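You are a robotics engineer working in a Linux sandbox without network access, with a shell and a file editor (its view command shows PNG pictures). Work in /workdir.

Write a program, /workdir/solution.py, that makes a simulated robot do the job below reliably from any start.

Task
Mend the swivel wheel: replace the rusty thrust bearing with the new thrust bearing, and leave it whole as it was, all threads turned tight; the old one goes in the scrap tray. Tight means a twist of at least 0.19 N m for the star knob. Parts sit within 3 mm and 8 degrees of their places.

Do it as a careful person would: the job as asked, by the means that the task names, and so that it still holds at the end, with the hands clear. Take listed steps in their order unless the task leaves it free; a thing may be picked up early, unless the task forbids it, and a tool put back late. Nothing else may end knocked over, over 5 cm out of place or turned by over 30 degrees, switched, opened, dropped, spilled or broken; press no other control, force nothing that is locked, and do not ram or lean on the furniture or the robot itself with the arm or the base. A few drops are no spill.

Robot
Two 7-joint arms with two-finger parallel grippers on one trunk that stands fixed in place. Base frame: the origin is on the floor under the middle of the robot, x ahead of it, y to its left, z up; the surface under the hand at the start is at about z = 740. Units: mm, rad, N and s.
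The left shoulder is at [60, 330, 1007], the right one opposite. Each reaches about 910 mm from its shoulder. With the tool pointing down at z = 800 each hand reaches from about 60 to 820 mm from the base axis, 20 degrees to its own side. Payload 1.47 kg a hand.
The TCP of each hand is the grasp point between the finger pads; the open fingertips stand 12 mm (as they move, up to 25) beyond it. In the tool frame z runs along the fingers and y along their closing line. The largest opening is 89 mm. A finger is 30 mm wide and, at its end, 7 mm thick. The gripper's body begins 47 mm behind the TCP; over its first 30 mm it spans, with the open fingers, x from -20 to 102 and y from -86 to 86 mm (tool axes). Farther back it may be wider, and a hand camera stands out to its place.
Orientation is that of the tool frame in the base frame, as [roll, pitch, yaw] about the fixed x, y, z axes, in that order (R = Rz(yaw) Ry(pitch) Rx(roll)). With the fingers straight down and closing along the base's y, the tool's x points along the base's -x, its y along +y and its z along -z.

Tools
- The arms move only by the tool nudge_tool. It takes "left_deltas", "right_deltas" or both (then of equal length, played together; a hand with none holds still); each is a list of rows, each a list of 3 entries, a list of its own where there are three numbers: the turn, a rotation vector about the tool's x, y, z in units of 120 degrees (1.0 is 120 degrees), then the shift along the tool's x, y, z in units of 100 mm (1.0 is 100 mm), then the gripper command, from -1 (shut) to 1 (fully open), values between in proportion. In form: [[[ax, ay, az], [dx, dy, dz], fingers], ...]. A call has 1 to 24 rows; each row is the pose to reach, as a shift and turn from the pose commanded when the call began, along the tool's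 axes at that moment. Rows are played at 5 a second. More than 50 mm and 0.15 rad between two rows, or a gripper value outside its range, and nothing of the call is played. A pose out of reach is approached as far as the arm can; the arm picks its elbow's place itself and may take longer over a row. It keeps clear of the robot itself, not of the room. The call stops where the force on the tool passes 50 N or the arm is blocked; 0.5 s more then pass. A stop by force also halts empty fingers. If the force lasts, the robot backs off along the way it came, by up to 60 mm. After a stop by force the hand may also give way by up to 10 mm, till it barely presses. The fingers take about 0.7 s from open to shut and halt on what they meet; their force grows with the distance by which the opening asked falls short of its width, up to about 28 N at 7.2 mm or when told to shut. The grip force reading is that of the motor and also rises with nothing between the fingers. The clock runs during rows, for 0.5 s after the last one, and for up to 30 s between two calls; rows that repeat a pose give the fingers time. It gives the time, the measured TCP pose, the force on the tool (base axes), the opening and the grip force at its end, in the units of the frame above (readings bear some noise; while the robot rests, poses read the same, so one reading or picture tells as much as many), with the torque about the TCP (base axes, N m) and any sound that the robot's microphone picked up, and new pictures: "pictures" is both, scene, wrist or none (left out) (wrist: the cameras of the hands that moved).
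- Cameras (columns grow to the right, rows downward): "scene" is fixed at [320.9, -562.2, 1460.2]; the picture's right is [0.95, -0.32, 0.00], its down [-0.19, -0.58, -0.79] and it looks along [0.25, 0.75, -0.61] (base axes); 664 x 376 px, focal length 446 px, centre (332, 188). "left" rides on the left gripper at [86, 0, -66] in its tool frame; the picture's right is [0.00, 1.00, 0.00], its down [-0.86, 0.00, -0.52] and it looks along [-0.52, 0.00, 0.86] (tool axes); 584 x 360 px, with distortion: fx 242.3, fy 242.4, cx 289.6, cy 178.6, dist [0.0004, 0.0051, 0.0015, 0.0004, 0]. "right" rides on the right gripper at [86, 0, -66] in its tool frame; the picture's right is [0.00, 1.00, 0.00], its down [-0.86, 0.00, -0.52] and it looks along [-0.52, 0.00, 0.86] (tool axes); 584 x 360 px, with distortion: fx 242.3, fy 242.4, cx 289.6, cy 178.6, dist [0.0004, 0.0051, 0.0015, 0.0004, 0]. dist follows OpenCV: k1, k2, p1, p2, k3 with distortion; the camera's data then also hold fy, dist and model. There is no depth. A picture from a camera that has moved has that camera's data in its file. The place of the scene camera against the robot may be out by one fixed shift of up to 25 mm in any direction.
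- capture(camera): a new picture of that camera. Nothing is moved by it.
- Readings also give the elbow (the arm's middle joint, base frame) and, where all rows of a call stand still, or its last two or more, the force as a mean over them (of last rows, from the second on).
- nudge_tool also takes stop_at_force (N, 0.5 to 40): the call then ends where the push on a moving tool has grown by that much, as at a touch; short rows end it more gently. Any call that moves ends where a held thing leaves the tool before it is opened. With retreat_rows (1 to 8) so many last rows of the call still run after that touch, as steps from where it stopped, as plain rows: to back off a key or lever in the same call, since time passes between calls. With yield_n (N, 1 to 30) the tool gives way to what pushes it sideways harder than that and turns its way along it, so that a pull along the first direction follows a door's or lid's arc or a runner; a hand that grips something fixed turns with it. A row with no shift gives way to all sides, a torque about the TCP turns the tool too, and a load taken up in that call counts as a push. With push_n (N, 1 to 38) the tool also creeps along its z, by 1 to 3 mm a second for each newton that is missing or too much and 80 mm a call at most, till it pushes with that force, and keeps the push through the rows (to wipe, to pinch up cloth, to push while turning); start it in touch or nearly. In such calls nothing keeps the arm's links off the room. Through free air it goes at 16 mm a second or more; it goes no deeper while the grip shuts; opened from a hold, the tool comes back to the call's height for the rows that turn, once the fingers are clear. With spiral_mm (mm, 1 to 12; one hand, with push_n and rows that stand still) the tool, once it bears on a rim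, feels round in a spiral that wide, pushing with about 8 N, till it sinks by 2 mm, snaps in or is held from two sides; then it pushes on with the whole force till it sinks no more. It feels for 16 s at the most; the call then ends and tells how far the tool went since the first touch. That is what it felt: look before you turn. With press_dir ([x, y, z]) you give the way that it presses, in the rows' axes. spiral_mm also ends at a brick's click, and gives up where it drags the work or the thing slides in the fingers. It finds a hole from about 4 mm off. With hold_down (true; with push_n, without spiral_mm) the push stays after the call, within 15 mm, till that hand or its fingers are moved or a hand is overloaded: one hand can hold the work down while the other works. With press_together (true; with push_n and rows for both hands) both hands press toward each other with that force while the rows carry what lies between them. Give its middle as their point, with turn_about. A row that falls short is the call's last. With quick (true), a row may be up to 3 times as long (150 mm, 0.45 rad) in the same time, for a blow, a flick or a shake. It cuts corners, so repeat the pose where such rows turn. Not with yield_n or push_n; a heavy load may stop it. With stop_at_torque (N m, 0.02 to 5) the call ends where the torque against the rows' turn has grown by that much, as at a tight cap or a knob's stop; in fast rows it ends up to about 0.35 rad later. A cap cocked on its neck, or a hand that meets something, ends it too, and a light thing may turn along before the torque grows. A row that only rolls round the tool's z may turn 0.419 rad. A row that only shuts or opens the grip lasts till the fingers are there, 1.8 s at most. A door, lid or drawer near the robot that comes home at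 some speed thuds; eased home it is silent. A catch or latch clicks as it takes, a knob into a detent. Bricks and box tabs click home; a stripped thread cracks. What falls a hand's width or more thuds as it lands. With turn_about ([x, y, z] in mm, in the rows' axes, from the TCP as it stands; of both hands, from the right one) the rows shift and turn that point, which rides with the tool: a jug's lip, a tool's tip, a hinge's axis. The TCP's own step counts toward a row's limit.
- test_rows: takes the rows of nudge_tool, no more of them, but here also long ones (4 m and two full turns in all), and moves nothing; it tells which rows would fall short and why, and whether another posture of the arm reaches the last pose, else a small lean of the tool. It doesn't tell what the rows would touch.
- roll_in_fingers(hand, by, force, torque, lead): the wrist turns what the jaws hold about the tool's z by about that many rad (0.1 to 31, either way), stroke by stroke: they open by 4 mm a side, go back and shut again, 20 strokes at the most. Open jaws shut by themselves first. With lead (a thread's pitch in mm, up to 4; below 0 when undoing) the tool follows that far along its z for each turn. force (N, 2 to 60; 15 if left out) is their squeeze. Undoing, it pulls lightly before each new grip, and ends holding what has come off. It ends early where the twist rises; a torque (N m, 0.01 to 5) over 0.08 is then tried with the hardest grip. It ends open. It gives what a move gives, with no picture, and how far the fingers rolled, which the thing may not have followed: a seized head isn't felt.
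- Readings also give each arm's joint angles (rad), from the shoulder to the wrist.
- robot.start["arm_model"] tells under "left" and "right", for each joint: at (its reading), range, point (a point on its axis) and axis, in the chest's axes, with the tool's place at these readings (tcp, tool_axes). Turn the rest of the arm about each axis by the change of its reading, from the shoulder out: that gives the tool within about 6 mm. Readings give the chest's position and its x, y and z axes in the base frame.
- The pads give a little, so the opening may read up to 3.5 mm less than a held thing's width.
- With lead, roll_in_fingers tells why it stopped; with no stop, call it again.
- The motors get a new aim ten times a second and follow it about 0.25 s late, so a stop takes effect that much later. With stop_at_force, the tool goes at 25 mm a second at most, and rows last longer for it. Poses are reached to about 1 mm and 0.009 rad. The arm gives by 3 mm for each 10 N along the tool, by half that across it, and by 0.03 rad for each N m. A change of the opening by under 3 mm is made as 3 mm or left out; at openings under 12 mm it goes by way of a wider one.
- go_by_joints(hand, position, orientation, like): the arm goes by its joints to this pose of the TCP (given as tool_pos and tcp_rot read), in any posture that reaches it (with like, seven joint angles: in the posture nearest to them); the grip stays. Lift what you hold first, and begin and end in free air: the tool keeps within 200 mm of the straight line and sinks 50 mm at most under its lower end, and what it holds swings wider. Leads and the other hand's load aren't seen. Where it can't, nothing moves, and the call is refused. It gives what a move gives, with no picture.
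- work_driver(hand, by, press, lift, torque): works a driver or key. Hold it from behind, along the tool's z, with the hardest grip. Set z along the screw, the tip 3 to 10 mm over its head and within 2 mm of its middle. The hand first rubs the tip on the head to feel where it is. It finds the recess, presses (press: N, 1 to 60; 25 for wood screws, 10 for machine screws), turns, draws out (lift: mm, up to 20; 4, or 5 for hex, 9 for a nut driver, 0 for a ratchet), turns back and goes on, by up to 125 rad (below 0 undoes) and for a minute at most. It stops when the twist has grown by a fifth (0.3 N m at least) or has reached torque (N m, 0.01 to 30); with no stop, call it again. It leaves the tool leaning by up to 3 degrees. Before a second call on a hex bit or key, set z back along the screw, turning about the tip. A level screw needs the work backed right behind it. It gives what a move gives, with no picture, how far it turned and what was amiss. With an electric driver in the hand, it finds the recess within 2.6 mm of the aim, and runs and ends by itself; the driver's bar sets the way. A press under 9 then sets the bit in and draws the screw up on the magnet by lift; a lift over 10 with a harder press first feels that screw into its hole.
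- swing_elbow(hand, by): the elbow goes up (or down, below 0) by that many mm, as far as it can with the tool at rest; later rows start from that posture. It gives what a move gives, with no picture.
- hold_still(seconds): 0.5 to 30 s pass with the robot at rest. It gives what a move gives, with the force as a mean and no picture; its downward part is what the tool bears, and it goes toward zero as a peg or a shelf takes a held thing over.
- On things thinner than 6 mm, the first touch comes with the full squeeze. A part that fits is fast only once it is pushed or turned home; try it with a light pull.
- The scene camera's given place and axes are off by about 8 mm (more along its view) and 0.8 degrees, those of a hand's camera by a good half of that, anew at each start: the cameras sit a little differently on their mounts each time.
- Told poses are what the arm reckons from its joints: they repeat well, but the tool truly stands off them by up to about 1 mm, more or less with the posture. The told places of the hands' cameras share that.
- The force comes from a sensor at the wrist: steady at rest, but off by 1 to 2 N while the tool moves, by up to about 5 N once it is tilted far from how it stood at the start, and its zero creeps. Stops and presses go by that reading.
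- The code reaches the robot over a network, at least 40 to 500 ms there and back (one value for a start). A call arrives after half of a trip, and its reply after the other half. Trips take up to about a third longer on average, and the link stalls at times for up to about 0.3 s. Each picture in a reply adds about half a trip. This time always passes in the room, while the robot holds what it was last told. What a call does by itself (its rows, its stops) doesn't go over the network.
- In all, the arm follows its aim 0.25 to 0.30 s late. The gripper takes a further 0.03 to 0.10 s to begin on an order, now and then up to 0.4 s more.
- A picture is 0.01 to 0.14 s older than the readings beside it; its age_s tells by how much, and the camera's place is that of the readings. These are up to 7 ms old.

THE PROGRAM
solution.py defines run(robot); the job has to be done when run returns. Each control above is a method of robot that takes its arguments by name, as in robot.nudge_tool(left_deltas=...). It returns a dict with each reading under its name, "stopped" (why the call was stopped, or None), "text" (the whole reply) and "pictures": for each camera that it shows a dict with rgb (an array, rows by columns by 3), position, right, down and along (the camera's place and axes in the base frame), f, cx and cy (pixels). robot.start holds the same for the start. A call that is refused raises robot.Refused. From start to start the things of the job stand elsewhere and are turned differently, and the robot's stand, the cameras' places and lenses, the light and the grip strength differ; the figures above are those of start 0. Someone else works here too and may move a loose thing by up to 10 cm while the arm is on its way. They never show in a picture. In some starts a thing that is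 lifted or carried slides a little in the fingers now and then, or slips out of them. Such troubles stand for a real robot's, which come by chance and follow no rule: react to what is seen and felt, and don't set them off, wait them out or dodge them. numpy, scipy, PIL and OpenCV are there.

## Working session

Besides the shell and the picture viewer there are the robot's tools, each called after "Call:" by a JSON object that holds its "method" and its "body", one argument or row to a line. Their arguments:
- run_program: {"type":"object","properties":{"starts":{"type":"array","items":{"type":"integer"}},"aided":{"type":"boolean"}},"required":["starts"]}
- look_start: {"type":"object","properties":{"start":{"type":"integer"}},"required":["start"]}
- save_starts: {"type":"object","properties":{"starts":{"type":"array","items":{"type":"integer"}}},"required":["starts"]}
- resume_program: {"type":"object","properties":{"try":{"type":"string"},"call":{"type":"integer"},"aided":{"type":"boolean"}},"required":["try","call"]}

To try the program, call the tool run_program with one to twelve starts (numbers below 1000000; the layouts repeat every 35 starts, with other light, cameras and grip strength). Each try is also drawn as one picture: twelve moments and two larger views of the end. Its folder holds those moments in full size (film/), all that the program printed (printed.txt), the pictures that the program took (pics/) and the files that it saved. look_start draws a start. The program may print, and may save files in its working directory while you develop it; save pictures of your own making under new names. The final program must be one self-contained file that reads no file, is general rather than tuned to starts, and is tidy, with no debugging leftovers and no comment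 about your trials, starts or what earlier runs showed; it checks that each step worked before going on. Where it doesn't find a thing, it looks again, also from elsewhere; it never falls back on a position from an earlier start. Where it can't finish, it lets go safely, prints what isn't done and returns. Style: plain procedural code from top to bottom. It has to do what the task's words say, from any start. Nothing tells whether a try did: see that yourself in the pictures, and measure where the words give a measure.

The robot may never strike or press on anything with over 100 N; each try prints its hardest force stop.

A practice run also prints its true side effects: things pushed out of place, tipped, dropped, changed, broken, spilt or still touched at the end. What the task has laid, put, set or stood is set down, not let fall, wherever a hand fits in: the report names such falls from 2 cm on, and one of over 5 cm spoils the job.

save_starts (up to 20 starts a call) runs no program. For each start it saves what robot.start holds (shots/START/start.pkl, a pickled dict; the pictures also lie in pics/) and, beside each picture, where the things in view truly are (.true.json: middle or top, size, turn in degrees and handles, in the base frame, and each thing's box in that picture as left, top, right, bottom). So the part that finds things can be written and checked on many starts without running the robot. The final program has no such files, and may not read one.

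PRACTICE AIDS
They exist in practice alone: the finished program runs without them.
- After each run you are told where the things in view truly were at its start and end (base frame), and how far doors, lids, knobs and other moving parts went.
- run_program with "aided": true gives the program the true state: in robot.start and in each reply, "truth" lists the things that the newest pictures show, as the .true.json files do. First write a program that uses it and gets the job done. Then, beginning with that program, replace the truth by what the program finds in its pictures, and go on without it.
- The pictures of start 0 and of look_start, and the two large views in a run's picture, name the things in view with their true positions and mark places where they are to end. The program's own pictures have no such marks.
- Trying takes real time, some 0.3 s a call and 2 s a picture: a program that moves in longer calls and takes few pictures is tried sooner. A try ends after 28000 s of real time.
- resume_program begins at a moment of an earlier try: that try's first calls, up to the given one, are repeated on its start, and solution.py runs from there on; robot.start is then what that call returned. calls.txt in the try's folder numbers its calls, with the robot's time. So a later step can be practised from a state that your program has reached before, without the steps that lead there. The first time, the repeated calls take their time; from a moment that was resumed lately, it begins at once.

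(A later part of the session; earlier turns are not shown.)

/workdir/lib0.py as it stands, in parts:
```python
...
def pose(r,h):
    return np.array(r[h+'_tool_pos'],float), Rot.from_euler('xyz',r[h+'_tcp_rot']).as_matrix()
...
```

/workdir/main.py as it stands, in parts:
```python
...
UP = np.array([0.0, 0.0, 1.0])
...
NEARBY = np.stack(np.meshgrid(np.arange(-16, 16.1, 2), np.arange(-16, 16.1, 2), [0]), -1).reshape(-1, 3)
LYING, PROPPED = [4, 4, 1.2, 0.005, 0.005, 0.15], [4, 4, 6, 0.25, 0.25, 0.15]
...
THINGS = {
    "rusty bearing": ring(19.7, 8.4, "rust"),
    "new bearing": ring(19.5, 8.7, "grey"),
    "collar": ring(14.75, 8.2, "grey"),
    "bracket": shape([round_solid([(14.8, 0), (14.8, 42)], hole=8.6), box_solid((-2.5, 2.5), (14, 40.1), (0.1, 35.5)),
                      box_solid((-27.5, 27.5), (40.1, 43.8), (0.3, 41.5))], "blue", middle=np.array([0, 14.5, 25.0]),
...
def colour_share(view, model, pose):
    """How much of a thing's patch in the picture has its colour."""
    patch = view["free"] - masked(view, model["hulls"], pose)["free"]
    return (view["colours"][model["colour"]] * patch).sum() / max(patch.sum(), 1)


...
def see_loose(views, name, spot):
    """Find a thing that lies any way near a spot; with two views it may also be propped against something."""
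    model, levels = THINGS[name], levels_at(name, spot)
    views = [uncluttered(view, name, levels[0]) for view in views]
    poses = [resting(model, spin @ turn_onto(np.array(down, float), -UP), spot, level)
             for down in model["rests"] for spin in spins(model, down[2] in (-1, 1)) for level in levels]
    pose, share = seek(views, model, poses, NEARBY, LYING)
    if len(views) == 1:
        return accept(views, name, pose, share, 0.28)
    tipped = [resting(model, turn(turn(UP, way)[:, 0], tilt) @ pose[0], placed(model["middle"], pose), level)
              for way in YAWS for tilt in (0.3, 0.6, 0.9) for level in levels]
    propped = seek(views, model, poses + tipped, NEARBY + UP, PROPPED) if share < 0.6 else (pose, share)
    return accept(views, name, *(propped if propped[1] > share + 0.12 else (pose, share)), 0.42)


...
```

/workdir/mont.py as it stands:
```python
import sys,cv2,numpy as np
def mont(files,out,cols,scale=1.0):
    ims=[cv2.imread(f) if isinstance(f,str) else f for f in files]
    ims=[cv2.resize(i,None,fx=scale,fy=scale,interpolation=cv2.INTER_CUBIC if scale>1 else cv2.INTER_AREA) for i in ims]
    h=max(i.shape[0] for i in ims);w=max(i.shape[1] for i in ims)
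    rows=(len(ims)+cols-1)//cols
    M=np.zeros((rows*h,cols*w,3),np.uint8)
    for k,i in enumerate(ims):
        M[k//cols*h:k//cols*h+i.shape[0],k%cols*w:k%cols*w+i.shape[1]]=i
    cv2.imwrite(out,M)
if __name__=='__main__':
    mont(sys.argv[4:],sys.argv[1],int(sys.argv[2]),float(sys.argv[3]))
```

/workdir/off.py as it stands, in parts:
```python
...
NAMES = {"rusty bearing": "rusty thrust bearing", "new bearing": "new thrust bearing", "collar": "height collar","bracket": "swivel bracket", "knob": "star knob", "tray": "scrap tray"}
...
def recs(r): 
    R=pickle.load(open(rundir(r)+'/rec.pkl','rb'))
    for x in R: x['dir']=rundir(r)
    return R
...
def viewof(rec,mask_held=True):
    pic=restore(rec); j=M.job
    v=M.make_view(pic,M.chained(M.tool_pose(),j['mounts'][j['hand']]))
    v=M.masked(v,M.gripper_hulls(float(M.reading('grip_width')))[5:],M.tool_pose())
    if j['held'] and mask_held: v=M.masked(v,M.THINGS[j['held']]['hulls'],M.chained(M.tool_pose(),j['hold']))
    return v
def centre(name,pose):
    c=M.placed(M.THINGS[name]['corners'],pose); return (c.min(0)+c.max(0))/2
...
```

```bash
cd /workdir && sed -n 980,1440p main.py
```

```text
        return False
    job["stack"] = turn(UP, heading(rotation[:, 0])), origin
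    for name in ("rusty bearing", "bracket", "collar", "knob"):
        note(name, pose if name == "knob" else (job["stack"][0], origin + SEATS[name] * UP))
    return True


def find_stack():
    pictures = job["robot"].start["pictures"]
    job["first views"] = [make_view(pictures[camera], told_camera(pictures[camera])) for camera in sorted(pictures)]
    views = list(job["first views"])
    for x, y in ((330, 60), (420, 250), (420, -80)):
        guess = guess_stack(views)
        job["main"] = min(SIDES, key=lambda hand: np.linalg.norm(guess - job["shoulders"][hand]) + 10 * SIDES[hand])
        if not job["mounts"]:
            job["hand"] = next(hand for hand in SIDES if hand != job["main"])
        use(job["main"])
        try:
            if measure_stack(guess):
                return
        except OutOfReach as mishap:
            print(f"Trying again: {mishap}.")
        move(np.array([x, SIDES[job["hand"]] * y, 1120, 0.3 * SIDES[job["hand"]], 0]))
        views.append(look())
    raise Stuck("the swivel wheel isn't to be seen")


# ---------------------------------------------------------------- planning


def grip_lines(name, skews):
    """The directions along which the fingers can shut on a thing, each with the points that they meet."""
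    model, pose = THINGS[name], job["places"][name]
    corners = placed(model["corners"], pose)
    if name == "bracket":
        lines = [(pose[0][:, 1], corners), (pose[0][:, 0], placed(model["hulls"][0], pose))]
    elif abs(pose[0][2, 2]) < 0.95:
        lines = [(unit(np.cross(UP, pose[0][:, 2])), corners), (pose[0][:, 2], corners)]
    else:
        angles = heading(pose[0][:, 0]) + np.arange(5) * 2 * np.pi / 5 if name == "knob" else YAWS[:12]
        lines = [(turn(UP, angle)[:, 0], corners) for angle in angles]
    return [(sign * turn(UP, skew) @ line, body) for line, body in lines if abs(line[2]) < 0.35
            for sign in (1, -1) for skew in skews]


def by_ends(hold):
    """Whether the fingers shut along the load's axis, so that no lean of the hand stands it up."""
    return abs(hold[0][1, 2]) > 0.5


def upright_lean(hold):
    """The lean of the hand at which its load stands upright."""
    return 0.0 if by_ends(hold) else np.arctan2(-hold[0][0, 2], -hold[0][2, 2])


def grips(name, margin, skews):
    """The grips on a thing, the best first: hand, stance, opening, width, and the thing's pose in the tool frame."""
    model, pose = THINGS[name], job["places"][name]
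    heights, wide = height_map(margin), height_map(16, skip=name)
    floor = placed(model["corners"], pose)[:, 2].min()
    lift_off = job["stack"][1][2] + STEM_TOP + 11 - floor if on_stem(name) else 45
    # Where room is short, a thing that stands level may be taken by its upper part.
    least_depth = -2.5 if margin <= 2 and abs(pose[0][2, 2]) > 0.95 else 1.2
    best = {}
    for number, (line, body) in enumerate(grip_lines(name, skews)):
        across = unit(line * [1, 1, 0])
        width, span, yaw = np.ptp(body @ line), np.ptp(body @ across), heading(across) - np.pi / 2
        middle = placed(model["middle"] * ([1, 0, 1] if len(body) < len(model["corners"]) else 1), pose)
        middle += across * ((body @ across).min() + span / 2 - middle @ across)
        straighten = turn_onto(line, across)
        gripped = straighten @ pose[0], middle + straighten @ (pose[1] - middle)
        opening = min(89, span + 6 + 2 * margin)
        points, reach = cloud(gripper_hulls(opening)), tip_reach(width)
        for lean, ahead in lattice(LEANS, np.arange(-12, 13, 2), [0])[:, :2]:
            if margin > 2 and ahead and lean * ahead <= 0:
                continue
            axes = pose_of([0, 0, 0, yaw, lean])[0]
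            tip = middle - 9 * UP + ahead * np.cross(across, UP)
            hand_points = placed(points, (axes, tip - reach * axes[:, 2]))
            lift = max(0, 2 + rise(heights, hand_points), 2 + floor - tip[2] + 15 * abs(np.sin(lean)))
            stance = np.r_[tip - reach * axes[:, 2] + lift * UP, yaw, lean]
            sideways, _, depth = (tip + lift * UP - middle) @ axes
            if depth < least_depth or abs(sideways) > 12.8:
                continue
            bite = min(depth, 14 - abs(sideways), 7)
            hold = chained(inverse(pose_of(stance)), gripped)
            left_over = abs(upright_lean(hold) - np.clip(upright_lean(hold), min(LEANS), max(LEANS)))
            cost = -3 * bite + 5 * abs(lean) + 0.1 * abs(ahead) + 40 * left_over + 100 * by_ends(hold)
            cost += 3 * (rise(wide, hand_points + lift * UP) > 0) + 4 * (width < 35 and name == "bracket")
            for hand in [job["main"]] if on_stem(name) else SIDES:
                total = cost + strain(hand, stance) + strain(hand, stance + RAISE * lift_off) + effort(hand, stance)
                key = hand, lean, number if name == "bracket" else by_ends(hold)
                if total < best.get(key, (np.inf,))[0]:
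                    best[key] = total, hand, stance, opening, width, hold
    return [option[1:] for option in sorted(best.values(), key=lambda option: option[0])]


def plan_pick(name, goal):
    """The best grip that leads to the goal; where room is short, one with less to spare, or a little askew."""
    for margin, skews in ((6, [0]), (2, [0]), (2, [-0.15, 0.15]), (2, [-0.3, 0.3]), (2, [-0.45, 0.45])):
        options = grips(name, margin, skews)
        if options:
            direct = (option for option in options if goal == "table" or plan_put(option[0], name, *option[3:], goal))
            return next(direct, options[0])
    raise Mishap(f"there is no room to take the {name}")


def free_spots():
    """Places on the table with room all round, which both hands reach."""
    table = job["stack"][1][2] + TABLE
    spots = lattice(np.arange(300, 700, 10), np.arange(-220, 221, 20), [table])
    spots = spots[height_map(70)[cells(spots)] < table + 1]
    for taken in job["taken spots"]:
        spots = spots[np.linalg.norm(spots - taken, axis=1) > 70]
    spans = np.max([np.linalg.norm((spots - shoulder)[:, :2], axis=1) for shoulder in job["shoulders"].values()], 0)
    cost = np.linalg.norm(spots - job["stack"][1], axis=1) + 3 * np.maximum(0, spans - 680)
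    return spots[np.argsort(cost)[:4]]


def plan_put(hand, name, width, hold, goal):
    """Where a load goes down: the spot, the stance at which it lands, the lowest one, and the one above."""
    model, upright = THINGS[name], upright_lean(hold)
    lean, yaws, tilts = np.clip(upright, min(LEANS) - 0.1, max(LEANS) + 0.1), YAWS, (0, 0.15, -0.15, 0.3, -0.3)
    if goal != "table" and (abs(lean - upright) > 0.01 or by_ends(hold)):
        return None
    if goal == "stem":
        if hand != job["main"] or (name == "knob" and abs(upright) > 0.12):
            return None
        spots, tilts = [job["stack"][1] + (STEM_TOP - 1 if name == "knob" else SEATS[name]) * UP], [0]
        if name == "knob":
            yaws = [bearing_from_shoulder(hand, spots[0]) - 0.8]
        if name == "bracket":
            yaws = [heading(job["stack"][0][:, 0]) - heading((pose_of([0, 0, 0, 0, lean])[0] @ hold[0])[:, 0])]
    else:
        spots = [job["places"]["tray"][1] + 4 * UP] if goal == "tray" else free_spots()
    heights, wide = height_map(6, skip=name), height_map(16, skip=name)
    points, load = cloud(gripper_hulls(width + 14)), placed(cloud(model["hulls"]), hold)
    anchor = hold[1] if goal == "stem" else placed(model["middle"], hold)
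    options = []
    for (rank, yaw, tilt) in lattice(range(len(spots)), yaws, tilts):
        spot, axes = spots[int(rank)], pose_of([0, 0, 0, yaw, lean + tilt])[0]
        landing = np.r_[spot - axes @ anchor, yaw, lean + tilt]
        landing[2] = spot[2] - (placed(model["corners"], hold) @ axes[2]).min()
        hand_points = placed(points, pose_of(landing))
        hand_lift = rise(heights, hand_points) + 1 + tip_reach(width) - tip_reach(width + 14)
        hover = landing + RAISE * max(14 if goal == "stem" else 45, 11 + rise(heights, placed(load, pose_of(landing))))
        cost = strain(hand, landing) + strain(hand, hover) + effort(hand, landing) + 2 * rank + 40 * abs(tilt)
        cost += max(0, hand_lift) + 3 * (rise(wide, hand_points) > max(0, hand_lift))
        if hand_lift < 16 and cost < np.inf:
            options.append((cost, spot, landing, landing + RAISE * max(-6, hand_lift), hover))
    return min(options, key=lambda option: option[0])[1:] if options else None


# ---------------------------------------------------------------- the work


def grasp(name, width):
    """Shut the fingers on a thing of this width; one that stays aslant reads wider."""
    set_opening(0)
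    if not -6 < reading("grip_width") - width < 11:
        raise Mishap(f"the fingers missed the {name}")


def take_hold(name, hold):
    job["held"], job["hold"], job["least width"] = name, hold, min(19, reading("grip_width") - 4)
    job["openings"][job["hand"]] = 0
    del job["places"][name]


def let_go():
    name, job["held"] = job["held"], None
    if name:
        note(name, chained(tool_pose(), job["hold"]))
    set_opening(min(89, max(44, float(reading("grip_width")) + 14)))


def confirm(name):
    """See the thing from where the hand is, or else go and find it."""
    view = look()
    if not (see_on_stem if on_stem(name) else see_unmoved)(view, name):
        find(name)


def pick(name, goal):
    """Take a thing, once it has been seen from above its grip, or twice running in the same place."""
    steady = 0
    for _ in range(6):
        hand, stance, opening, width, hold = plan_pick(name, goal)
        use(hand)
        job["openings"][hand] = opening
        travel(stance + 45 * RAISE)
        if steady == 2:
            break
        spot = job["traces"][name]
        confirm(name)
        steady = steady + 1 if np.linalg.norm(job["traces"][name] - spot) < 3 else 0
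        if reached(name, goal):
            return
        hand, stance, opening, width, hold = plan_pick(name, goal)
        if hand == job["hand"] and is_near(stance + 45 * RAISE):
            break
    else:
        raise Mishap(f"the {name} doesn't stay in one place")
    job["openings"][hand] = opening
    move(stance + 40 * RAISE)
    if move(stance, step=4, touch=7):
        raise Mishap(f"the fingers met something on the way to the {name}")
    hold = chained(inverse(tool_pose()), chained(pose_of(stance), hold))
    grasp(name, width)
    take_hold(name, hold)
    if not lift_clear():
        move(stance, step=3, touch=10)
        let_go()
        raise Mishap(f"the {name} sticks")
    look()


def mid_roll():
    """The yaw over the stem at which the wrist can roll far either way."""
    return bearing_from_shoulder(job["hand"], job["stack"][1]) + np.pi


def reach_for_knob():
    """Bring the open fingers round the knob on the stem."""
    use(job["main"])
    job["openings"][job["hand"]] = 64
    start, height = present_stance(), job["places"]["knob"][1][2] + 35
    yaw = start[3] if is_near(np.r_[job["stack"][1][:2], start[2:]]) else mid_roll()
    stance = np.r_[job["stack"][1][:2], height, yaw, 0]
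    travel(stance + 24 * RAISE)
    if move(stance, step=4, touch=7):
        raise Mishap("the fingers met something on the way to the knob")


def roll_knob(direction, torque):
    """Turn the knob stroke by stroke till the wrist tells why it can go no further."""
    for _ in range(6):
        move(np.r_[job["stack"][1][:2], present_stance()[2:4], 0])
        stopped = order("roll_in_fingers", hand=job["hand"], by=31 * direction, force=25, torque=torque,
                        lead=THREAD_PITCH * direction)
        if stopped:
            return stopped
    return "it turns on and on"


def unscrew():
    """Undo the knob and lift it off; at the top of its thread it may turn no further, and then needs a light pull."""
    reach_for_knob()
    hold = chained(inverse(tool_pose()), job["places"]["knob"])
    stopped = roll_knob(-1, 0.8)
    if "come off" not in stopped:
        if chained(tool_pose(), hold)[1][2] < job["stack"][1][2] + STEM_TOP - 3:
            raise Mishap(f"the knob didn't come off: {stopped}")
        move(np.r_[job["stack"][1][:2], present_stance()[2:4], 0])
        grasp("knob", np.ptp(THINGS["knob"]["corners"][:, 1]))
    take_hold("knob", hold)
    if move(present_stance() + 5 * RAISE, step=1, touch=8) or not lift_clear(10):
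        let_go()
        raise Mishap("the knob is still on its thread")
    look()


def start_thread(unloaded):
    """Give the knob most of a turn under a light push, and tell by a light pull whether it has caught."""
    about = (job["hold"][1] * [1, 1, 0]).tolist()
    axis = tool_pose()[0].T @ -UP
    for _ in range(2):
        play([(axis * angle, (0, 0, 0)) for angle in np.linspace(0, 2.2, 18)[1:]], push_n=5, turn_about=about)
    for _ in range(9):
        play([((0, 0, 0), (0, 0, -1.0))] * 3)
        if reading("contact_force")[2] < unloaded - 2.5:
            play([((0, 0, 0), (0, 0, 0.8))])
            return True
    return False


def slip_over_stem(name, landing, lowest):
    """Lead a ring or tube over the stem's tip and shoulder, feeling for the hole where it catches."""
    top = landing + RAISE * (STEM_TOP - SEATS[name])
    move(top + 8 * RAISE)
    move(top + 3 * RAISE)
    if move(top - 9 * RAISE, step=1.5, touch=3) or move(top - 21 * RAISE, step=1.5, touch=10):
        stand_still(push_n=6, spiral_mm=4, press_dir=(-UP @ tool_pose()[0]).tolist())
        if present_stance()[2] < top[2] - 15:
            move(np.r_[top[:2], present_stance()[2], top[3:]], step=1, touch=8)
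        else:
            lowest = np.r_[present_stance()[:2], lowest[2:]]
    if top[2] - 6 > present_stance()[2] > lowest[2]:
        move(lowest, step=2, touch=8)
    return present_stance()[2] < max(landing[2], lowest[2]) + 6


def lower(name, goal, landing, lowest, hover):
    """Take the load down from above its place, and tell whether it can be let go there."""
    if goal == "stem" and name != "knob":
        return slip_over_stem(name, landing, lowest)
    unloaded = reading("contact_force")[2]
    move(hover - 5 * RAISE)
    move(np.maximum(landing + 8 * RAISE, lowest), step=5, touch=4)
    touched = move(lowest, step=1.5, touch=3)
    landed = present_stance()[2] < max(landing[2], lowest[2]) + 6
    return landed and (goal != "stem" or touched and start_thread(unloaded))


def put(name, goal):
    """Set the load down at its goal or, where that can't be done from this grip, on the table."""
    nudges = [(0, 0), (0, 0), (1.5, 1.5), (-1.5, -1.5)] if name == "knob" else [(0, 0), (0, 0)]
    tray_found = False
    for _ in range(14):
        width = float(reading("grip_width"))
        if goal != "table" and not (nudges and plan_put(job["hand"], name, width, job["hold"], goal)):
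            goal = "table"
        plan = plan_put(job["hand"], name, width, job["hold"], goal)
        if not plan:
            break
        travel(plan[3])
        view = look()
        if goal == "tray" and not see_unmoved(view, "tray") and not tray_found:
            find("tray")
            tray_found = True
        plan = plan_put(job["hand"], name, width, job["hold"], goal)
        if not plan or not is_near(np.r_[plan[3][:2], present_stance()[2], plan[3][3:]]):
            continue
        spot, stances = plan[0], np.array(plan[1:])
        if goal == "stem":
            stances[:, :2] += nudges.pop(0)
        if lower(name, goal, *stances):
            job["fallen"] = False
            let_go()
            lift_clear(24 if name == "knob" and goal == "stem" else 45)
            if goal == "tray":
                confirm("tray")
            confirm(name)
            return
        if goal == "table":
            job["taken spots"].append(spot)
        if not lift_clear(5):
            let_go()
            raise Mishap(f"the {name} sticks")
        look(knocked=True)
    raise Mishap(f"there is nowhere to put the {name}")


def reached(name, goal):
    if name not in job["places"]:
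        return False
    rotation, origin = job["places"][name]
    height = origin[2] - job["stack"][1][2]
    if goal == "stem":
        askew = name == "bracket" and abs(wrap(heading(rotation[:, 0]) - heading(job["stack"][0][:, 0]))) > 0.08
        return on_stem(name) and not askew and (name == "knob" or height < SEATS[name] + 2.5)
    if in_tray(job["traces"][name]):
        return goal == "tray" and not job["fallen"]
    return goal == "table" and rotation[2, 2] > 0.97 and height < BOARD + 4


def back_off():
    """After a mishap: open an empty hand, and draw straight up."""
    try:
        if not job["held"]:
            let_go()
        lift_clear(20)
    except Mishap as mishap:
        print(mishap)


def transfer(name, goal):
    """Bring a part to the table, the tray or the stem, whatever befalls it on the way."""
    unsure = job["fallen"] = False
    for _ in range(14):
        try:
            for thing in reversed(THINGS):
                if thing != job["held"] and (thing not in job["places"] or unsure and thing == name):
                    find(thing)
            if not job["held"]:
                if reached(name, goal):
                    return
                if name == "knob" and on_stem(name):
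                    unscrew()
                else:
                    pick(name, goal)
            if job["held"]:
                put(name, goal)
            unsure = False
        except Mishap as mishap:
            print(f"Trying again: {mishap}.")
            back_off()
            unsure, job["fallen"] = True, isinstance(mishap, Slip)
    if not reached(name, goal):
        raise Stuck(f"the {name} couldn't be brought to the {goal}")


def feels_tight():
    """Grip the knob and twist on in small steps, till the wrist reads the torque that is wanted."""
    move(np.r_[job["stack"][1][:2], present_stance()[2], mid_roll(), 0])
    unloaded = reading("wrist_torque")[2]
    set_opening(0)
    twist = 0.0
    for _ in range(12):
        play([((0, 0, 0.02), (0, 0, 0))] * 3)
        twist = reading("wrist_torque")[2] - unloaded
        if twist > TIGHT:
            break
    set_opening(64)
    return twist > TIGHT


def tighten():
    for _ in range(4):
        try:
            transfer("knob", "stem")
            reach_for_knob()
            roll_knob(1, TIGHT)
            tight = feels_tight()
            lift_clear(24)
            confirm("knob")
            if tight and on_stem("knob") and job["places"]["knob"][1][2] < job["stack"][1][2] + SEATS["knob"] + 2.5:
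                return
        except Mishap as mishap:
            print(f"Trying again: {mishap}.")
            back_off()
    raise Stuck("the knob isn't tight on its seat")


def withdraw():
    """Set down whatever is still held, and take the hand out of the way."""
    try:
        if job["held"]:
            travel(np.r_[free_spots()[0] + 90 * UP, present_stance()[3:]])
            move(present_stance() - 90 * RAISE, step=2, touch=4)
            let_go()
            lift_clear()
        if job["stack"]:
            travel(rest_stance(job["hand"]))
    except Mishap as mishap:
        print(f"The hand isn't clear: {mishap}.")


def run(robot):
    start = robot.start
    chest = np.array(start["chest axes"]).T, np.array(start["chest position"])
    shoulders = {hand: placed(np.array(start["arm_model"][hand]["point"][0]), chest) for hand in SIDES}
    job.clear()
    job.update({"robot": robot, "now": start, "shoulders": shoulders, "hand": "left", "mounts": {},
                "openings": {hand: 89 for hand in SIDES}, "held": None, "fallen": False, "stack": None,
                "places": {}, "traces": {}, "taken spots": [], "missed stances": []})
    steps = [("knob", "table"), ("collar", "table"), ("bracket", "table"), ("rusty bearing", "tray"),
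             ("new bearing", "stem"), ("bracket", "stem"), ("collar", "stem"), ("knob", "stem")]
    try:
        find_stack()
        while steps:
            transfer(*steps[0])
            steps.pop(0)
        tighten()
        print("The new bearing is in, the knob is tight, and the rusty bearing is in the tray.")
    except (Mishap, Stuck) as trouble:
        left = [f"{name} to the {goal}" for name, goal in steps] + ["tightening the knob"]
        print(f"Stopped: {trouble}. Not done: {', '.join(left)}.")
    withdraw()
```

```bash
cd /workdir && cat t30.py; echo ------; cat t32.py; echo ------; cat dbg.py; echo ------; cat inj.py; echo -----; cat off.py; ls runs | tail -12; nproc
```

```text
"""replay two-view see_loose records: t30.py RUNPREFIX..."""
from off import *
import sys, multiprocessing as mp
sk=M.seek; S=[]
def seek(*a): r=sk(*a); S.append(round(r[1],2)); return r
M.seek=seek
def one(job):
    d,i=job; R=recs(d); r=R[i]
    v0=viewof([q for q in R[:i] if q['f']=='see_loose'][-1]); v=viewof(r); n=r['args'][0]; t=r['truth'].get(NAMES[n]); S.clear()
    ok=M.see_loose([v0,v],*r['args']); p=M.job['places'].get(n) if ok else None
    tilt=round(np.degrees(np.arccos(np.clip(p[0][2,2],-1,1)))) if ok else None
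    err=centre(n,p)-t['centre'] if ok and t else None
    return d,r['pic'][0],n,ok,list(S),err,tilt,t and t['tilt']
jobs=[]
for a in sys.argv[1:]:
    for d in sorted(glob.glob(f'runs/{a}*')):
        try: R=recs(d[5:])
        except Exception: continue
        jobs+=[(d[5:],i) for i,r in enumerate(R) if r['f']=='see_loose' and r.get('nviews')==2 and r['args'][0]!='tray']
def safe(j):
    try: return one(j)
    except Exception as e: return j[0],j[1],'EXC',False,[9],None,None,repr(e)[:60]
cv2.setNumThreads(1)
with mp.Pool(6) as P: out=P.map(safe,jobs)
for o in out:
    if len(o[4])>1 or not o[3]: print(*o)
print(len(out),'records')
------
"""old vs new module on recorded see_* / hold calls: t32.py OLD RUNPREFIX..."""
import sys, importlib, glob, copy, numpy as np, cv2, multiprocessing as mp
import off, main as NEW
OLD=importlib.import_module(sys.argv[1])
def result(M,R,i):
    off.M=M; r=R[i]
    if r['f']=='measure_hold':
        v=off.viewof(r,False); M.measure_hold(v,*r['args']); return True,M.placed(M.THINGS[M.job['held']]['middle'],M.job['hold'])
    vs=[off.viewof([q for q in R[:i] if q['f']=='see_loose'][-1])] if r.get('nviews')==2 else []
    v=off.viewof(r); n=r['args'][0]
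    ok=getattr(M,r['f'])(vs+[v] if r['f']=='see_loose' else v,*r['args'])
    return ok,(M.job['traces'][n].copy() if ok else None)
def one(d):
    R=off.recs(d); out=[]; n=0
    for i,r in enumerate(R):
        if r['pic'][0]>330: break
        a,b=result(OLD,R,i),result(NEW,R,i); n+=1
        if a[0]!=b[0] or (a[0] and np.linalg.norm(a[1]-b[1])>1):
            name=r['args'][0] if r['f']!='measure_hold' else r['job']['held']; t=r['truth'].get(off.NAMES[name])
            out.append(f"{d} {r['pic'][0]} {r['f']} {name} old {a[1]} new {b[1]} true {t and t['centre']}")
    return out+[f'{d}: {n} compared']
cv2.setNumThreads(1)
with mp.Pool(2) as P:
    for o in P.imap(one,[d[5:] for a in sys.argv[2:] for d in sorted(glob.glob(f'runs/{a}*'))]): print('\n'.join(o),flush=True)
------


# ======== debug tail
import pickle as _pk, copy as _cp, time as _tm, traceback as _tb
np.set_printoptions(precision=1, suppress=True, linewidth=220)
_D = {"n": 0, "truth": {}, "rec": [], "f": None, "depth": 0, "pic": None}
_NAMES = {"rusty bearing": "rusty thrust bearing", "new bearing": "new thrust bearing", "collar": "height collar",
          "bracket": "swivel bracket", "knob": "star knob", "tray": "scrap tray"}


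def _log(*a):
    if _D["f"]:
        print(f"{_D['n']:3d} {job['now']['time']:6.1f}", "  " * _D["depth"] + " ".join(str(x) for x in a), file=_D["f"], flush=True)


def _st(s):
    return f"[{s[0]:.1f} {s[1]:.1f} {s[2]:.1f} y{np.degrees(s[3]):.0f} l{s[4]:.2f}]"


def _centre(name, pose):
    c = placed(THINGS[name]["corners"], pose)
    return (c.min(0) + c.max(0)) / 2


def _err(name, pose):
    t = _D["truth"].get(_NAMES[name])
    tilt = np.degrees(np.arccos(np.clip(pose[0][2, 2], -1, 1)))
    s = f"at {_centre(name, pose)} tilt {tilt:.0f}"
    return s + (f" ERR {_centre(name, pose) - t['centre']} ttilt {t.get('tilt')}" if t else "")


class _Proxy:
    def __init__(self, robot):
        self._r, self.start, self.Refused = robot, robot.start, robot.Refused

    def __getattr__(self, control):
        def call(**k):
            try:
                r = getattr(self._r, control)(**k)
            except self._r.Refused as e:
                _log("REFUSED", control, e)
                raise
            _D["n"] += 1
            if r.get("truth"):
                _D["truth"] = {t["name"]: t for t in r["truth"]}
            if r.get("pictures"):
                _D["pic"] = (_D["n"], list(r["pictures"])[0])
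            if "time" in r:
                job["now"] = r
                o = {a: b for a, b in k.items() if not a.endswith("deltas")}
                n = len(k.get("left_deltas") or k.get("right_deltas") or [])
                _log(".", job["hand"][0], "" if control == "nudge_tool" else control, n, o or "", _st(present_stance()), "w", reading("grip_width"),
                     "F", reading("contact_force"), "q", reading("joint angles")[:6], f"Tz {reading('wrist_torque')[2]:.2f}", ("STOP " + r["stopped"]) if r["stopped"] else "",
                     ("SOUND " + str(r["sound"])) if r.get("sound") else "")
                extra = [l for l in r["text"].split("\n") if not l.startswith(("left_", "right_", "chest", "time"))]
                if any(w in r["text"] for w in ("thud", "click", "crack", "short")) or control == "roll_in_fingers":
                    _log("  TEXT", " | ".join(extra)[:400])
            return r
        return call


def _state():
    s = {k: _cp.deepcopy(v) for k, v in job.items() if k not in ("robot", "now") and not k.startswith("first")}
    s["now"] = {k: v for k, v in job["now"].items() if k not in ("pictures", "text", "arm_model")}
    return s


def _wrap(fname, before=None, after=None, record=False):
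    inner = globals()[fname]

    def outer(*a, **k):
        if record:
            _D["rec"].append({"f": fname, "args": [x for x in a if isinstance(x, (str, bool, np.ndarray))], "nviews": len(a[0]) if isinstance(a[0], list) else 0, "job": _state(), "pic": _D["pic"], "truth": _D["truth"]})
        if before:
            _log(fname, before(*a, **k))
        _D["depth"] += bool(before)
        t0 = _tm.process_time()
        try:
            r = inner(*a, **k)
        except (Mishap, Stuck) as e:
            _log("!!", fname, e)
            raise
        finally:
            _D["depth"] -= bool(before)
        if after:
            _log("=", fname, after(r, *a, **k), f"({_tm.process_time() - t0:.1f}s)")
        return r
    globals()[fname] = outer


def _colour(view, name, pose):
    return colour_share(view, THINGS[name], pose)


_seek = seek


def seek(*a, **k):
    r = _seek(*a, **k)
    _D.setdefault("shares", []).append(round(r[1], 2))
    return r


def _shares():
    return _D.pop("shares", [])


_wrap("accept", after=lambda r, v, n, p, s, l: f"{n} {r} x{len(v)} share {s:.2f} col {np.mean([_colour(w, n, p) for w in v]):.2f} {'' if r else _err(n, p)}")
_wrap("note", after=lambda r, n, p: f"{n} {_err(n, p)} {_shares()[-4:]}")
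_wrap("measure_hold", record=True, after=lambda r, v, k: f"{job['held']} {_shares()} mid {placed(THINGS[job['held']]['middle'], job['hold'])} up {upright_lean(job['hold']):.2f} "
      + _err(job["held"], chained(tool_pose(), job["hold"])))
_wrap("see_loose", record=True)
_wrap("see_unmoved", record=True)
_wrap("see_on_stem", record=True)
_wrap("calibrate", before=lambda: job["hand"], after=lambda r: job["mounts"][job["hand"]][1])
_wrap("measure_stack", before=lambda g: g, after=lambda r, g: (r, _shares(), job["stack"] and (job["stack"][1], round(np.degrees(heading(job["stack"][0][:, 0])), 1), _err("knob", job["places"]["knob"]))))
_wrap("plan_pick", after=lambda r, n, g, *m: f"{n} {r[0]} {_st(r[1])} w {r[3]:.1f} {m}")
for _f in ("find", "transfer", "pick", "put"):
    _wrap(_f, before=lambda *a: a)
for _f in ("unscrew", "tighten", "withdraw", "back_off", "let_go"):
    _wrap(_f, before=lambda *a: "")
for _f in ("start_thread", "feels_tight"):
    _wrap(_f, before=lambda *a: "", after=lambda r, *a: r)
_run = run


def run(robot):
    _D.update(n=0, rec=[], f=open("log.txt", "w"), depth=0, truth={t["name"]: t for t in robot.start.get("truth") or []})
    try:
        _run(_Proxy(robot))
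    except Exception:
        _log(_tb.format_exc())
        raise
    finally:
        _pk.dump(_D["rec"], open("rec.pkl", "wb"))
        _D["f"].close()
------


# ======== drop injection (practice only)
import random as _rnd
_P = 0.13
_getattr = _Proxy.__getattr__


def _inject(self, control):
    inner = _getattr(self, control)

    def call(**k):
        key = job["hand"] + "_deltas"
        rows = k.get(key)
        if control == "nudge_tool" and job["held"] and "push_n" not in k and np.abs(rows[-1][1]).max() > 0.15 and _D["drops"] < 3 and _D["rng"].random() < _P:
            _D["drops"] += 1
            cut = _D["rng"].randrange(len(rows))
            wide = float(np.clip((reading("grip_width") + 7) / 44.5 - 1, -1, 1))
            rows = rows[:cut] + [[r[0], r[1], wide] for r in (rows[cut:] + [rows[-1]] * 3)[:3]]
            _log("INJECTED DROP", job["held"], cut)
            inner(**{key: rows[:24]})
            r = dict(inner(**{key: [[[0, 0, 0], [0, 0, 0], -1]]}))
            r["stopped"] = "the held thing left"
            return r
        return inner(**k)
    return call


_Proxy.__getattr__ = _inject
_run0 = run


def run(robot):
    _D.update(drops=0, rng=_rnd.Random(int(robot.start["pictures"]["scene"]["rgb"].sum())))
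    _run0(robot)
-----
"""offline helpers for rec.pkl"""
import main as M, pickle, json, numpy as np, cv2, glob
from mont import mont
np.set_printoptions(precision=1,suppress=True,linewidth=200)
NAMES = {"rusty bearing": "rusty thrust bearing", "new bearing": "new thrust bearing", "collar": "height collar","bracket": "swivel bracket", "knob": "star knob", "tray": "scrap tray"}
def rundir(r): return sorted(glob.glob(f'runs/{r}*'))[0]
def recs(r): 
    R=pickle.load(open(rundir(r)+'/rec.pkl','rb'))
    for x in R: x['dir']=rundir(r)
    return R
def loadpic(d,n,cam):
    calls=[int(l.split()[0]) for l in open(d+'/log.txt') if "'pictures': 'wrist'" in l]
    files=sorted((f[:-4] for f in glob.glob(d+'/pics/*.png') if 'scene' not in f and '/000_' not in f),key=lambda f:int(f.split('/')[-1].split('_')[0]))
    f=files[-len(calls):][calls.index(n)]
    c=json.load(open(f+'.json')); c['rgb']=cv2.imread(f+'.png')[...,::-1].copy(); return c
def restore(rec):
    import copy
    M.job.clear(); M.job.update({'missed stances':[],**copy.deepcopy(rec['job'])})
    pic=loadpic(rec['dir'],*rec['pic'])
    M.job['now']['pictures']={rec['pic'][1]:pic}
    return pic
def viewof(rec,mask_held=True):
    pic=restore(rec); j=M.job
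    v=M.make_view(pic,M.chained(M.tool_pose(),j['mounts'][j['hand']]))
    v=M.masked(v,M.gripper_hulls(float(M.reading('grip_width')))[5:],M.tool_pose())
    if j['held'] and mask_held: v=M.masked(v,M.THINGS[j['held']]['hulls'],M.chained(M.tool_pose(),j['hold']))
    return v
def centre(name,pose):
    c=M.placed(M.THINGS[name]['corners'],pose); return (c.min(0)+c.max(0))/2
def truepose(rec,name,rot=np.eye(3)):
    t=rec['truth'].get(NAMES[name])
    if not t: return None
    return rot,np.array(t['centre'])-centre(name,(rot,np.zeros(3)))
def draw(view,items,size=420,pad=18,gamma=0.7,text=''):
    px=[M.visible_edges(view,m,p)[1] for m,p,*_ in items]
    a=np.vstack(px); H,W=view['free'].shape
    x0,y0=np.clip(a.min(0)-pad,0,[W-20,H-20]).astype(int); x1,y1=np.clip(a.max(0)+pad,[x0+10,y0+10],[W,H]).astype(int)
    k=size/max(x1-x0,y1-y0)
    im=(255*(view['rgb'][y0:y1,x0:x1,::-1]/255)**gamma).astype(np.uint8)
    im=cv2.resize(im,None,fx=k,fy=k,interpolation=cv2.INTER_CUBIC)
    for p,it,col in zip(px,items,[(0,255,0),(0,0,255),(255,0,0)]):
        if len(it)>2 and not it[2]: continue
        for u,v in p: cv2.circle(im,(int((u-x0+.5)*k),int((v-y0+.5)*k)),1,col,-1)
    cv2.putText(im,text,(3,14),0,0.45,(255,255,255))
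    return im
037_start580
037_start584
037_start585
037_start586
037_start587
037_start588
037_start589
037_start590
037_start591
037_start592
037_start593
037_start594
2
```

```bash
cd /workdir && cp main.py main_v11.py && ls runs | cut -d_ -f1 | uniq -c | tail -22 && for d in $(ls runs | cut -d_ -f1 | uniq | tail -20); do echo -n "$d: "; ls runs/${d}_*/rec.pkl 2>/dev/null | wc -l; done
cat > t34.py <<'EOF'
"""two-view see_loose records: shares, colour and the error of the best pose. t34.py RUNPREFIX..."""
from off import *
import sys, multiprocessing as mp
sk=M.seek; S=[]
def seek(*a): r=sk(*a); S.append(r); return r
M.seek=seek
ac=M.accept; C=[]
def accept(views,name,pose,share,least):
    C.append((np.mean([M.colour_share(v,M.THINGS[name],pose) for v in views]),pose)); return ac(views,name,pose,share,least)
M.accept=accept
def one(job):
    d,i=job; R=recs(d); r=R[i]
    v0=viewof([q for q in R[:i] if q['f']=='see_loose'][-1]); v=viewof(r); n=r['args'][0]; t=r['truth'].get(NAMES[n]); S.clear(); C.clear()
    ok=M.see_loose([v0,v],*r['args']); col,p=C[-1]
    err=np.linalg.norm(centre(n,p)-t['centre']) if t else None
    return d,r['pic'][0],n,ok,[round(s[1],2) for s in S],round(float(col),2),err and round(err,1),t and t['tilt'],bool(r['truth'])
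jobs=[]
for a in sys.argv[1:]:
    for d in sorted(glob.glob(f'runs/{a}*')):
        try: R=recs(d[5:])
        except Exception: continue
        jobs+=[(d[5:],i) for i,r in enumerate(R) if r['f']=='see_loose' and r.get('nviews')==2 and r['args'][0]!='tray' and r['truth'] and r['pic'][0]<400]
def safe(j):
    try: return one(j)
    except Exception as e: return j[0],j[1],'EXC',False,[9],None,None,repr(e)[:60]
cv2.setNumThreads(1)
print(len(jobs),'jobs',flush=True)
with mp.Pool(2) as P:
    for o in P.imap(safe,jobs): print(*o,flush=True)
EOF
```

```text
      6 016
      6 017
     12 018
     12 019
     12 020
      3 021
      2 022
     12 023
     12 024
     12 025
     11 026
      1 027
      1 028
      1 029
      3 030
      1 031
     12 032
     12 033
      1 034
      1 035
      1 036
     12 037
018: 12
019: 12
020: 12
021: 3
022: 2
023: 12
024: 0
025: 0
026: 0
027: 0
028: 0
029: 0
030: 3
031: 1
032: 0
033: 0
034: 1
035: 1
036: 1
037: 12
```

```bash
cd /workdir && time timeout 560 python3 t34.py 037 023 020 > /tmp/t34.txt; head -1 /tmp/t34.txt; wc -l /tmp/t34.txt; awk 'NR>1' /tmp/t34.txt | grep -E "False|\[0\.[0-5]" | cut -c1-130
```

```text
180 jobs
181 /tmp/t34.txt
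037_start580 187 new bearing False [0.28, 0.31] 0.05 3224.7 0 True
037_start580 263 new bearing False [0.22, 0.24] 0.0 None None True
037_start580 269 new bearing False [0.22, 0.36] 0.0 None None True
037_start580 337 new bearing False [0.26, 0.27] 0.0 None None True
037_start584 278 bracket True [0.43, 0.88] 0.5 10.1 167 True
037_start584 294 bracket True [0.39, 0.8] 0.36 9.6 167 True
037_start584 310 bracket False [0.4, 0.47] 0.35 11.0 167 True
037_start584 344 bracket True [0.34, 0.76] 0.33 10.7 167 True
037_start584 359 bracket True [0.4, 0.8] 0.4 9.8 167 True
037_start584 373 bracket True [0.37, 0.82] 0.4 10.0 167 True
037_start584 387 bracket True [0.38, 0.79] 0.39 10.0 167 True
037_start585 110 knob False [0.36, 0.37] 0.92 326.4 50 True
037_start586 270 knob False [0.27, 0.26] 0.6 210.3 0 True
037_start586 279 knob False [0.29, 0.31] 0.86 358.3 0 True
037_start586 290 knob False [0.21, 0.26] 0.47 106.0 0 True
037_start586 302 knob False [0.41, 0.42] 0.56 377.4 0 True
037_start586 313 knob True [0.46, 0.52] 0.63 377.3 0 True
037_start586 334 knob False [0.22, 0.23] 0.6 372.7 0 True
037_start592 111 bracket True [0.33, 0.85] 0.49 3.1 165 True
037_start594 33 new bearing False [0.41, 0.52] 0.46 1.2 0 True
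023_start145 113 rusty bearing False [0.4, 0.43] 0.65 2.2 0 True
023_start146 126 rusty bearing False [0.29, 0.27] 0.41 51.5 13 True
023_start162 186 collar True [0.41, 0.7] 0.6 1.8 150 True
020_start153 31 new bearing True [0.58, 0.61] 0.56 2.9 0 True
020_start162 180 new bearing False [0.57, 0.63] 0.22 2.3 180 True
020_start162 220 new bearing False [0.24, 0.33] 0.86 385.8 180 True
020_start162 231 new bearing False [0.22, 0.25] 0.93 455.4 180 True
020_start162 251 new bearing False [0.39, 0.38] 0.45 330.2 180 True
020_start174 50 new bearing False [0.4, 0.48] 0.49 2.3 0 True
020_start174 79 knob False [0.18, 0.25] 0.47 143.3 50 True
020_start174 95 knob False [0.2, 0.24] 0.72 157.8 50 True
020_start174 304 knob False [0.26, 0.27] 0.68 516.7 50 True
020_start174 312 knob False [0.18, 0.23] 0.74 331.3 50 True
real	2m26.484s
user	4m47.596s
sys	0m1.271s
```

```bash
cd /workdir && grep " knob True" /tmp/t34.txt | cut -c1-100; echo; grep -h "accept knob True x2" runs/*/log.txt | awk '{for(i=1;i<=NF;i++) if($i=="share") print $(i+1), $(i+3)}' | sort -n | head -20
```

```text
037_start585 56 knob True [0.79] 0.97 5.5 50 True
037_start585 78 knob True [0.74] 0.99 1.8 180 True
037_start585 118 knob True [0.9] 0.79 6.0 50 True
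037_start586 61 knob True [0.79] 0.78 2.6 180 True
037_start586 90 knob True [0.72] 0.82 5.9 90 True
037_start586 313 knob True [0.46, 0.52] 0.63 377.3 0 True
037_start586 343 knob True [0.75] 0.86 2.2 0 True
037_start588 64 knob True [0.85] 0.85 5.4 50 True
037_start593 79 knob True [0.82] 0.89 1.2 0 True
037_start594 59 knob True [0.69] 0.81 4.5 90 True
023_start141 51 knob True [0.76] 0.93 3.3 90 True
023_start141 283 knob True [0.83] 0.84 1.8 0 True
023_start154 59 knob True [0.85] 0.82 5.0 50 True
023_start157 74 knob True [0.84] 0.68 2.2 0 True
023_start160 195 knob True [0.84] 0.85 2.1 0 True
020_start148 265 knob True [0.75] 0.84 2.4 0 True
020_start150 222 knob True [0.92] 0.88 1.8 180 True
020_start150 247 knob True [0.87] 0.87 1.3 90 True
020_start174 106 knob True [0.81] 0.84 5.6 50 True
020_start174 316 knob True [0.82] 0.75 5.4 50 True
020_start174 331 knob True [0.8] 0.87 5.8 50 True
020_start174 344 knob True [0.83] 0.85 5.7 50 True

0.46 0.63
0.65 0.87
0.68 0.89
0.69 0.81
0.72 0.77
0.72 0.82
0.74 0.66
0.74 0.99
0.75 0.84
0.75 0.86
0.76 0.76
0.76 0.93
0.79 0.78
0.79 0.97
0.82 0.89
0.83 0.75
0.83 0.84
0.83 0.85
0.84 0.68
0.84 0.85
```

```bash
cd /workdir && python3 - <<'EOF'
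s=open('main.py').read()
a='''    propped = seek(views, model, poses + tipped, NEARBY + UP, PROPPED) if share < 0.6 else (pose, share)
    return accept(views, name, *(propped if propped[1] > share + 0.12 else (pose, share)), 0.42)
'''
b='''    propped, propped_share = seek(views, model, poses + tipped, NEARBY + UP, PROPPED) if share < 0.6 else (pose, share)
    # A shadow may pass for the dark knob, so more of its outline is asked for.
    least = 0.55 if name == "knob" else 0.42
    return accept(views, name, propped if propped_share > share + 0.12 else pose, max(share, propped_share), least)
'''
assert a in s
open('main.py','w').write(s.replace(a,b))
EOF
awk 'length>120' main.py | wc -l; time timeout 560 python3 t34.py 037 023 020 > /tmp/t34b.txt; diff /tmp/t34.txt /tmp/t34b.txt
```

```text
0
31c31
< 037_start586 313 knob True [0.46, 0.52] 0.63 377.3 0 True
---
> 037_start586 313 knob False [0.46, 0.52] 0.63 377.3 0 True
86c86
< 037_start594 33 new bearing False [0.41, 0.52] 0.46 1.2 0 True
---
> 037_start594 33 new bearing True [0.41, 0.52] 0.46 1.2 0 True
94c94
< 023_start145 113 rusty bearing False [0.4, 0.43] 0.65 2.2 0 True
---
> 023_start145 113 rusty bearing True [0.4, 0.43] 0.65 2.2 0 True
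146c146
< 020_start162 180 new bearing False [0.57, 0.63] 0.22 2.3 180 True
---
> 020_start162 180 new bearing True [0.57, 0.63] 0.22 2.3 180 True
163c163
< 020_start174 50 new bearing False [0.4, 0.48] 0.49 2.3 0 True
---
> 020_start174 50 new bearing True [0.4, 0.48] 0.49 2.3 0 True
real	2m23.460s
user	4m41.268s
sys	0m1.079s
```

```bash
cd /workdir && cp main.py main_v11.py && cp main.py solution.py && python3 -m pyflakes solution.py 2>/dev/null; python3 -c "import ast;ast.parse(open('solution.py').read())" && grep -n "truth\|open(\|pickle\|_log" solution.py
```

```text
(no output)
```

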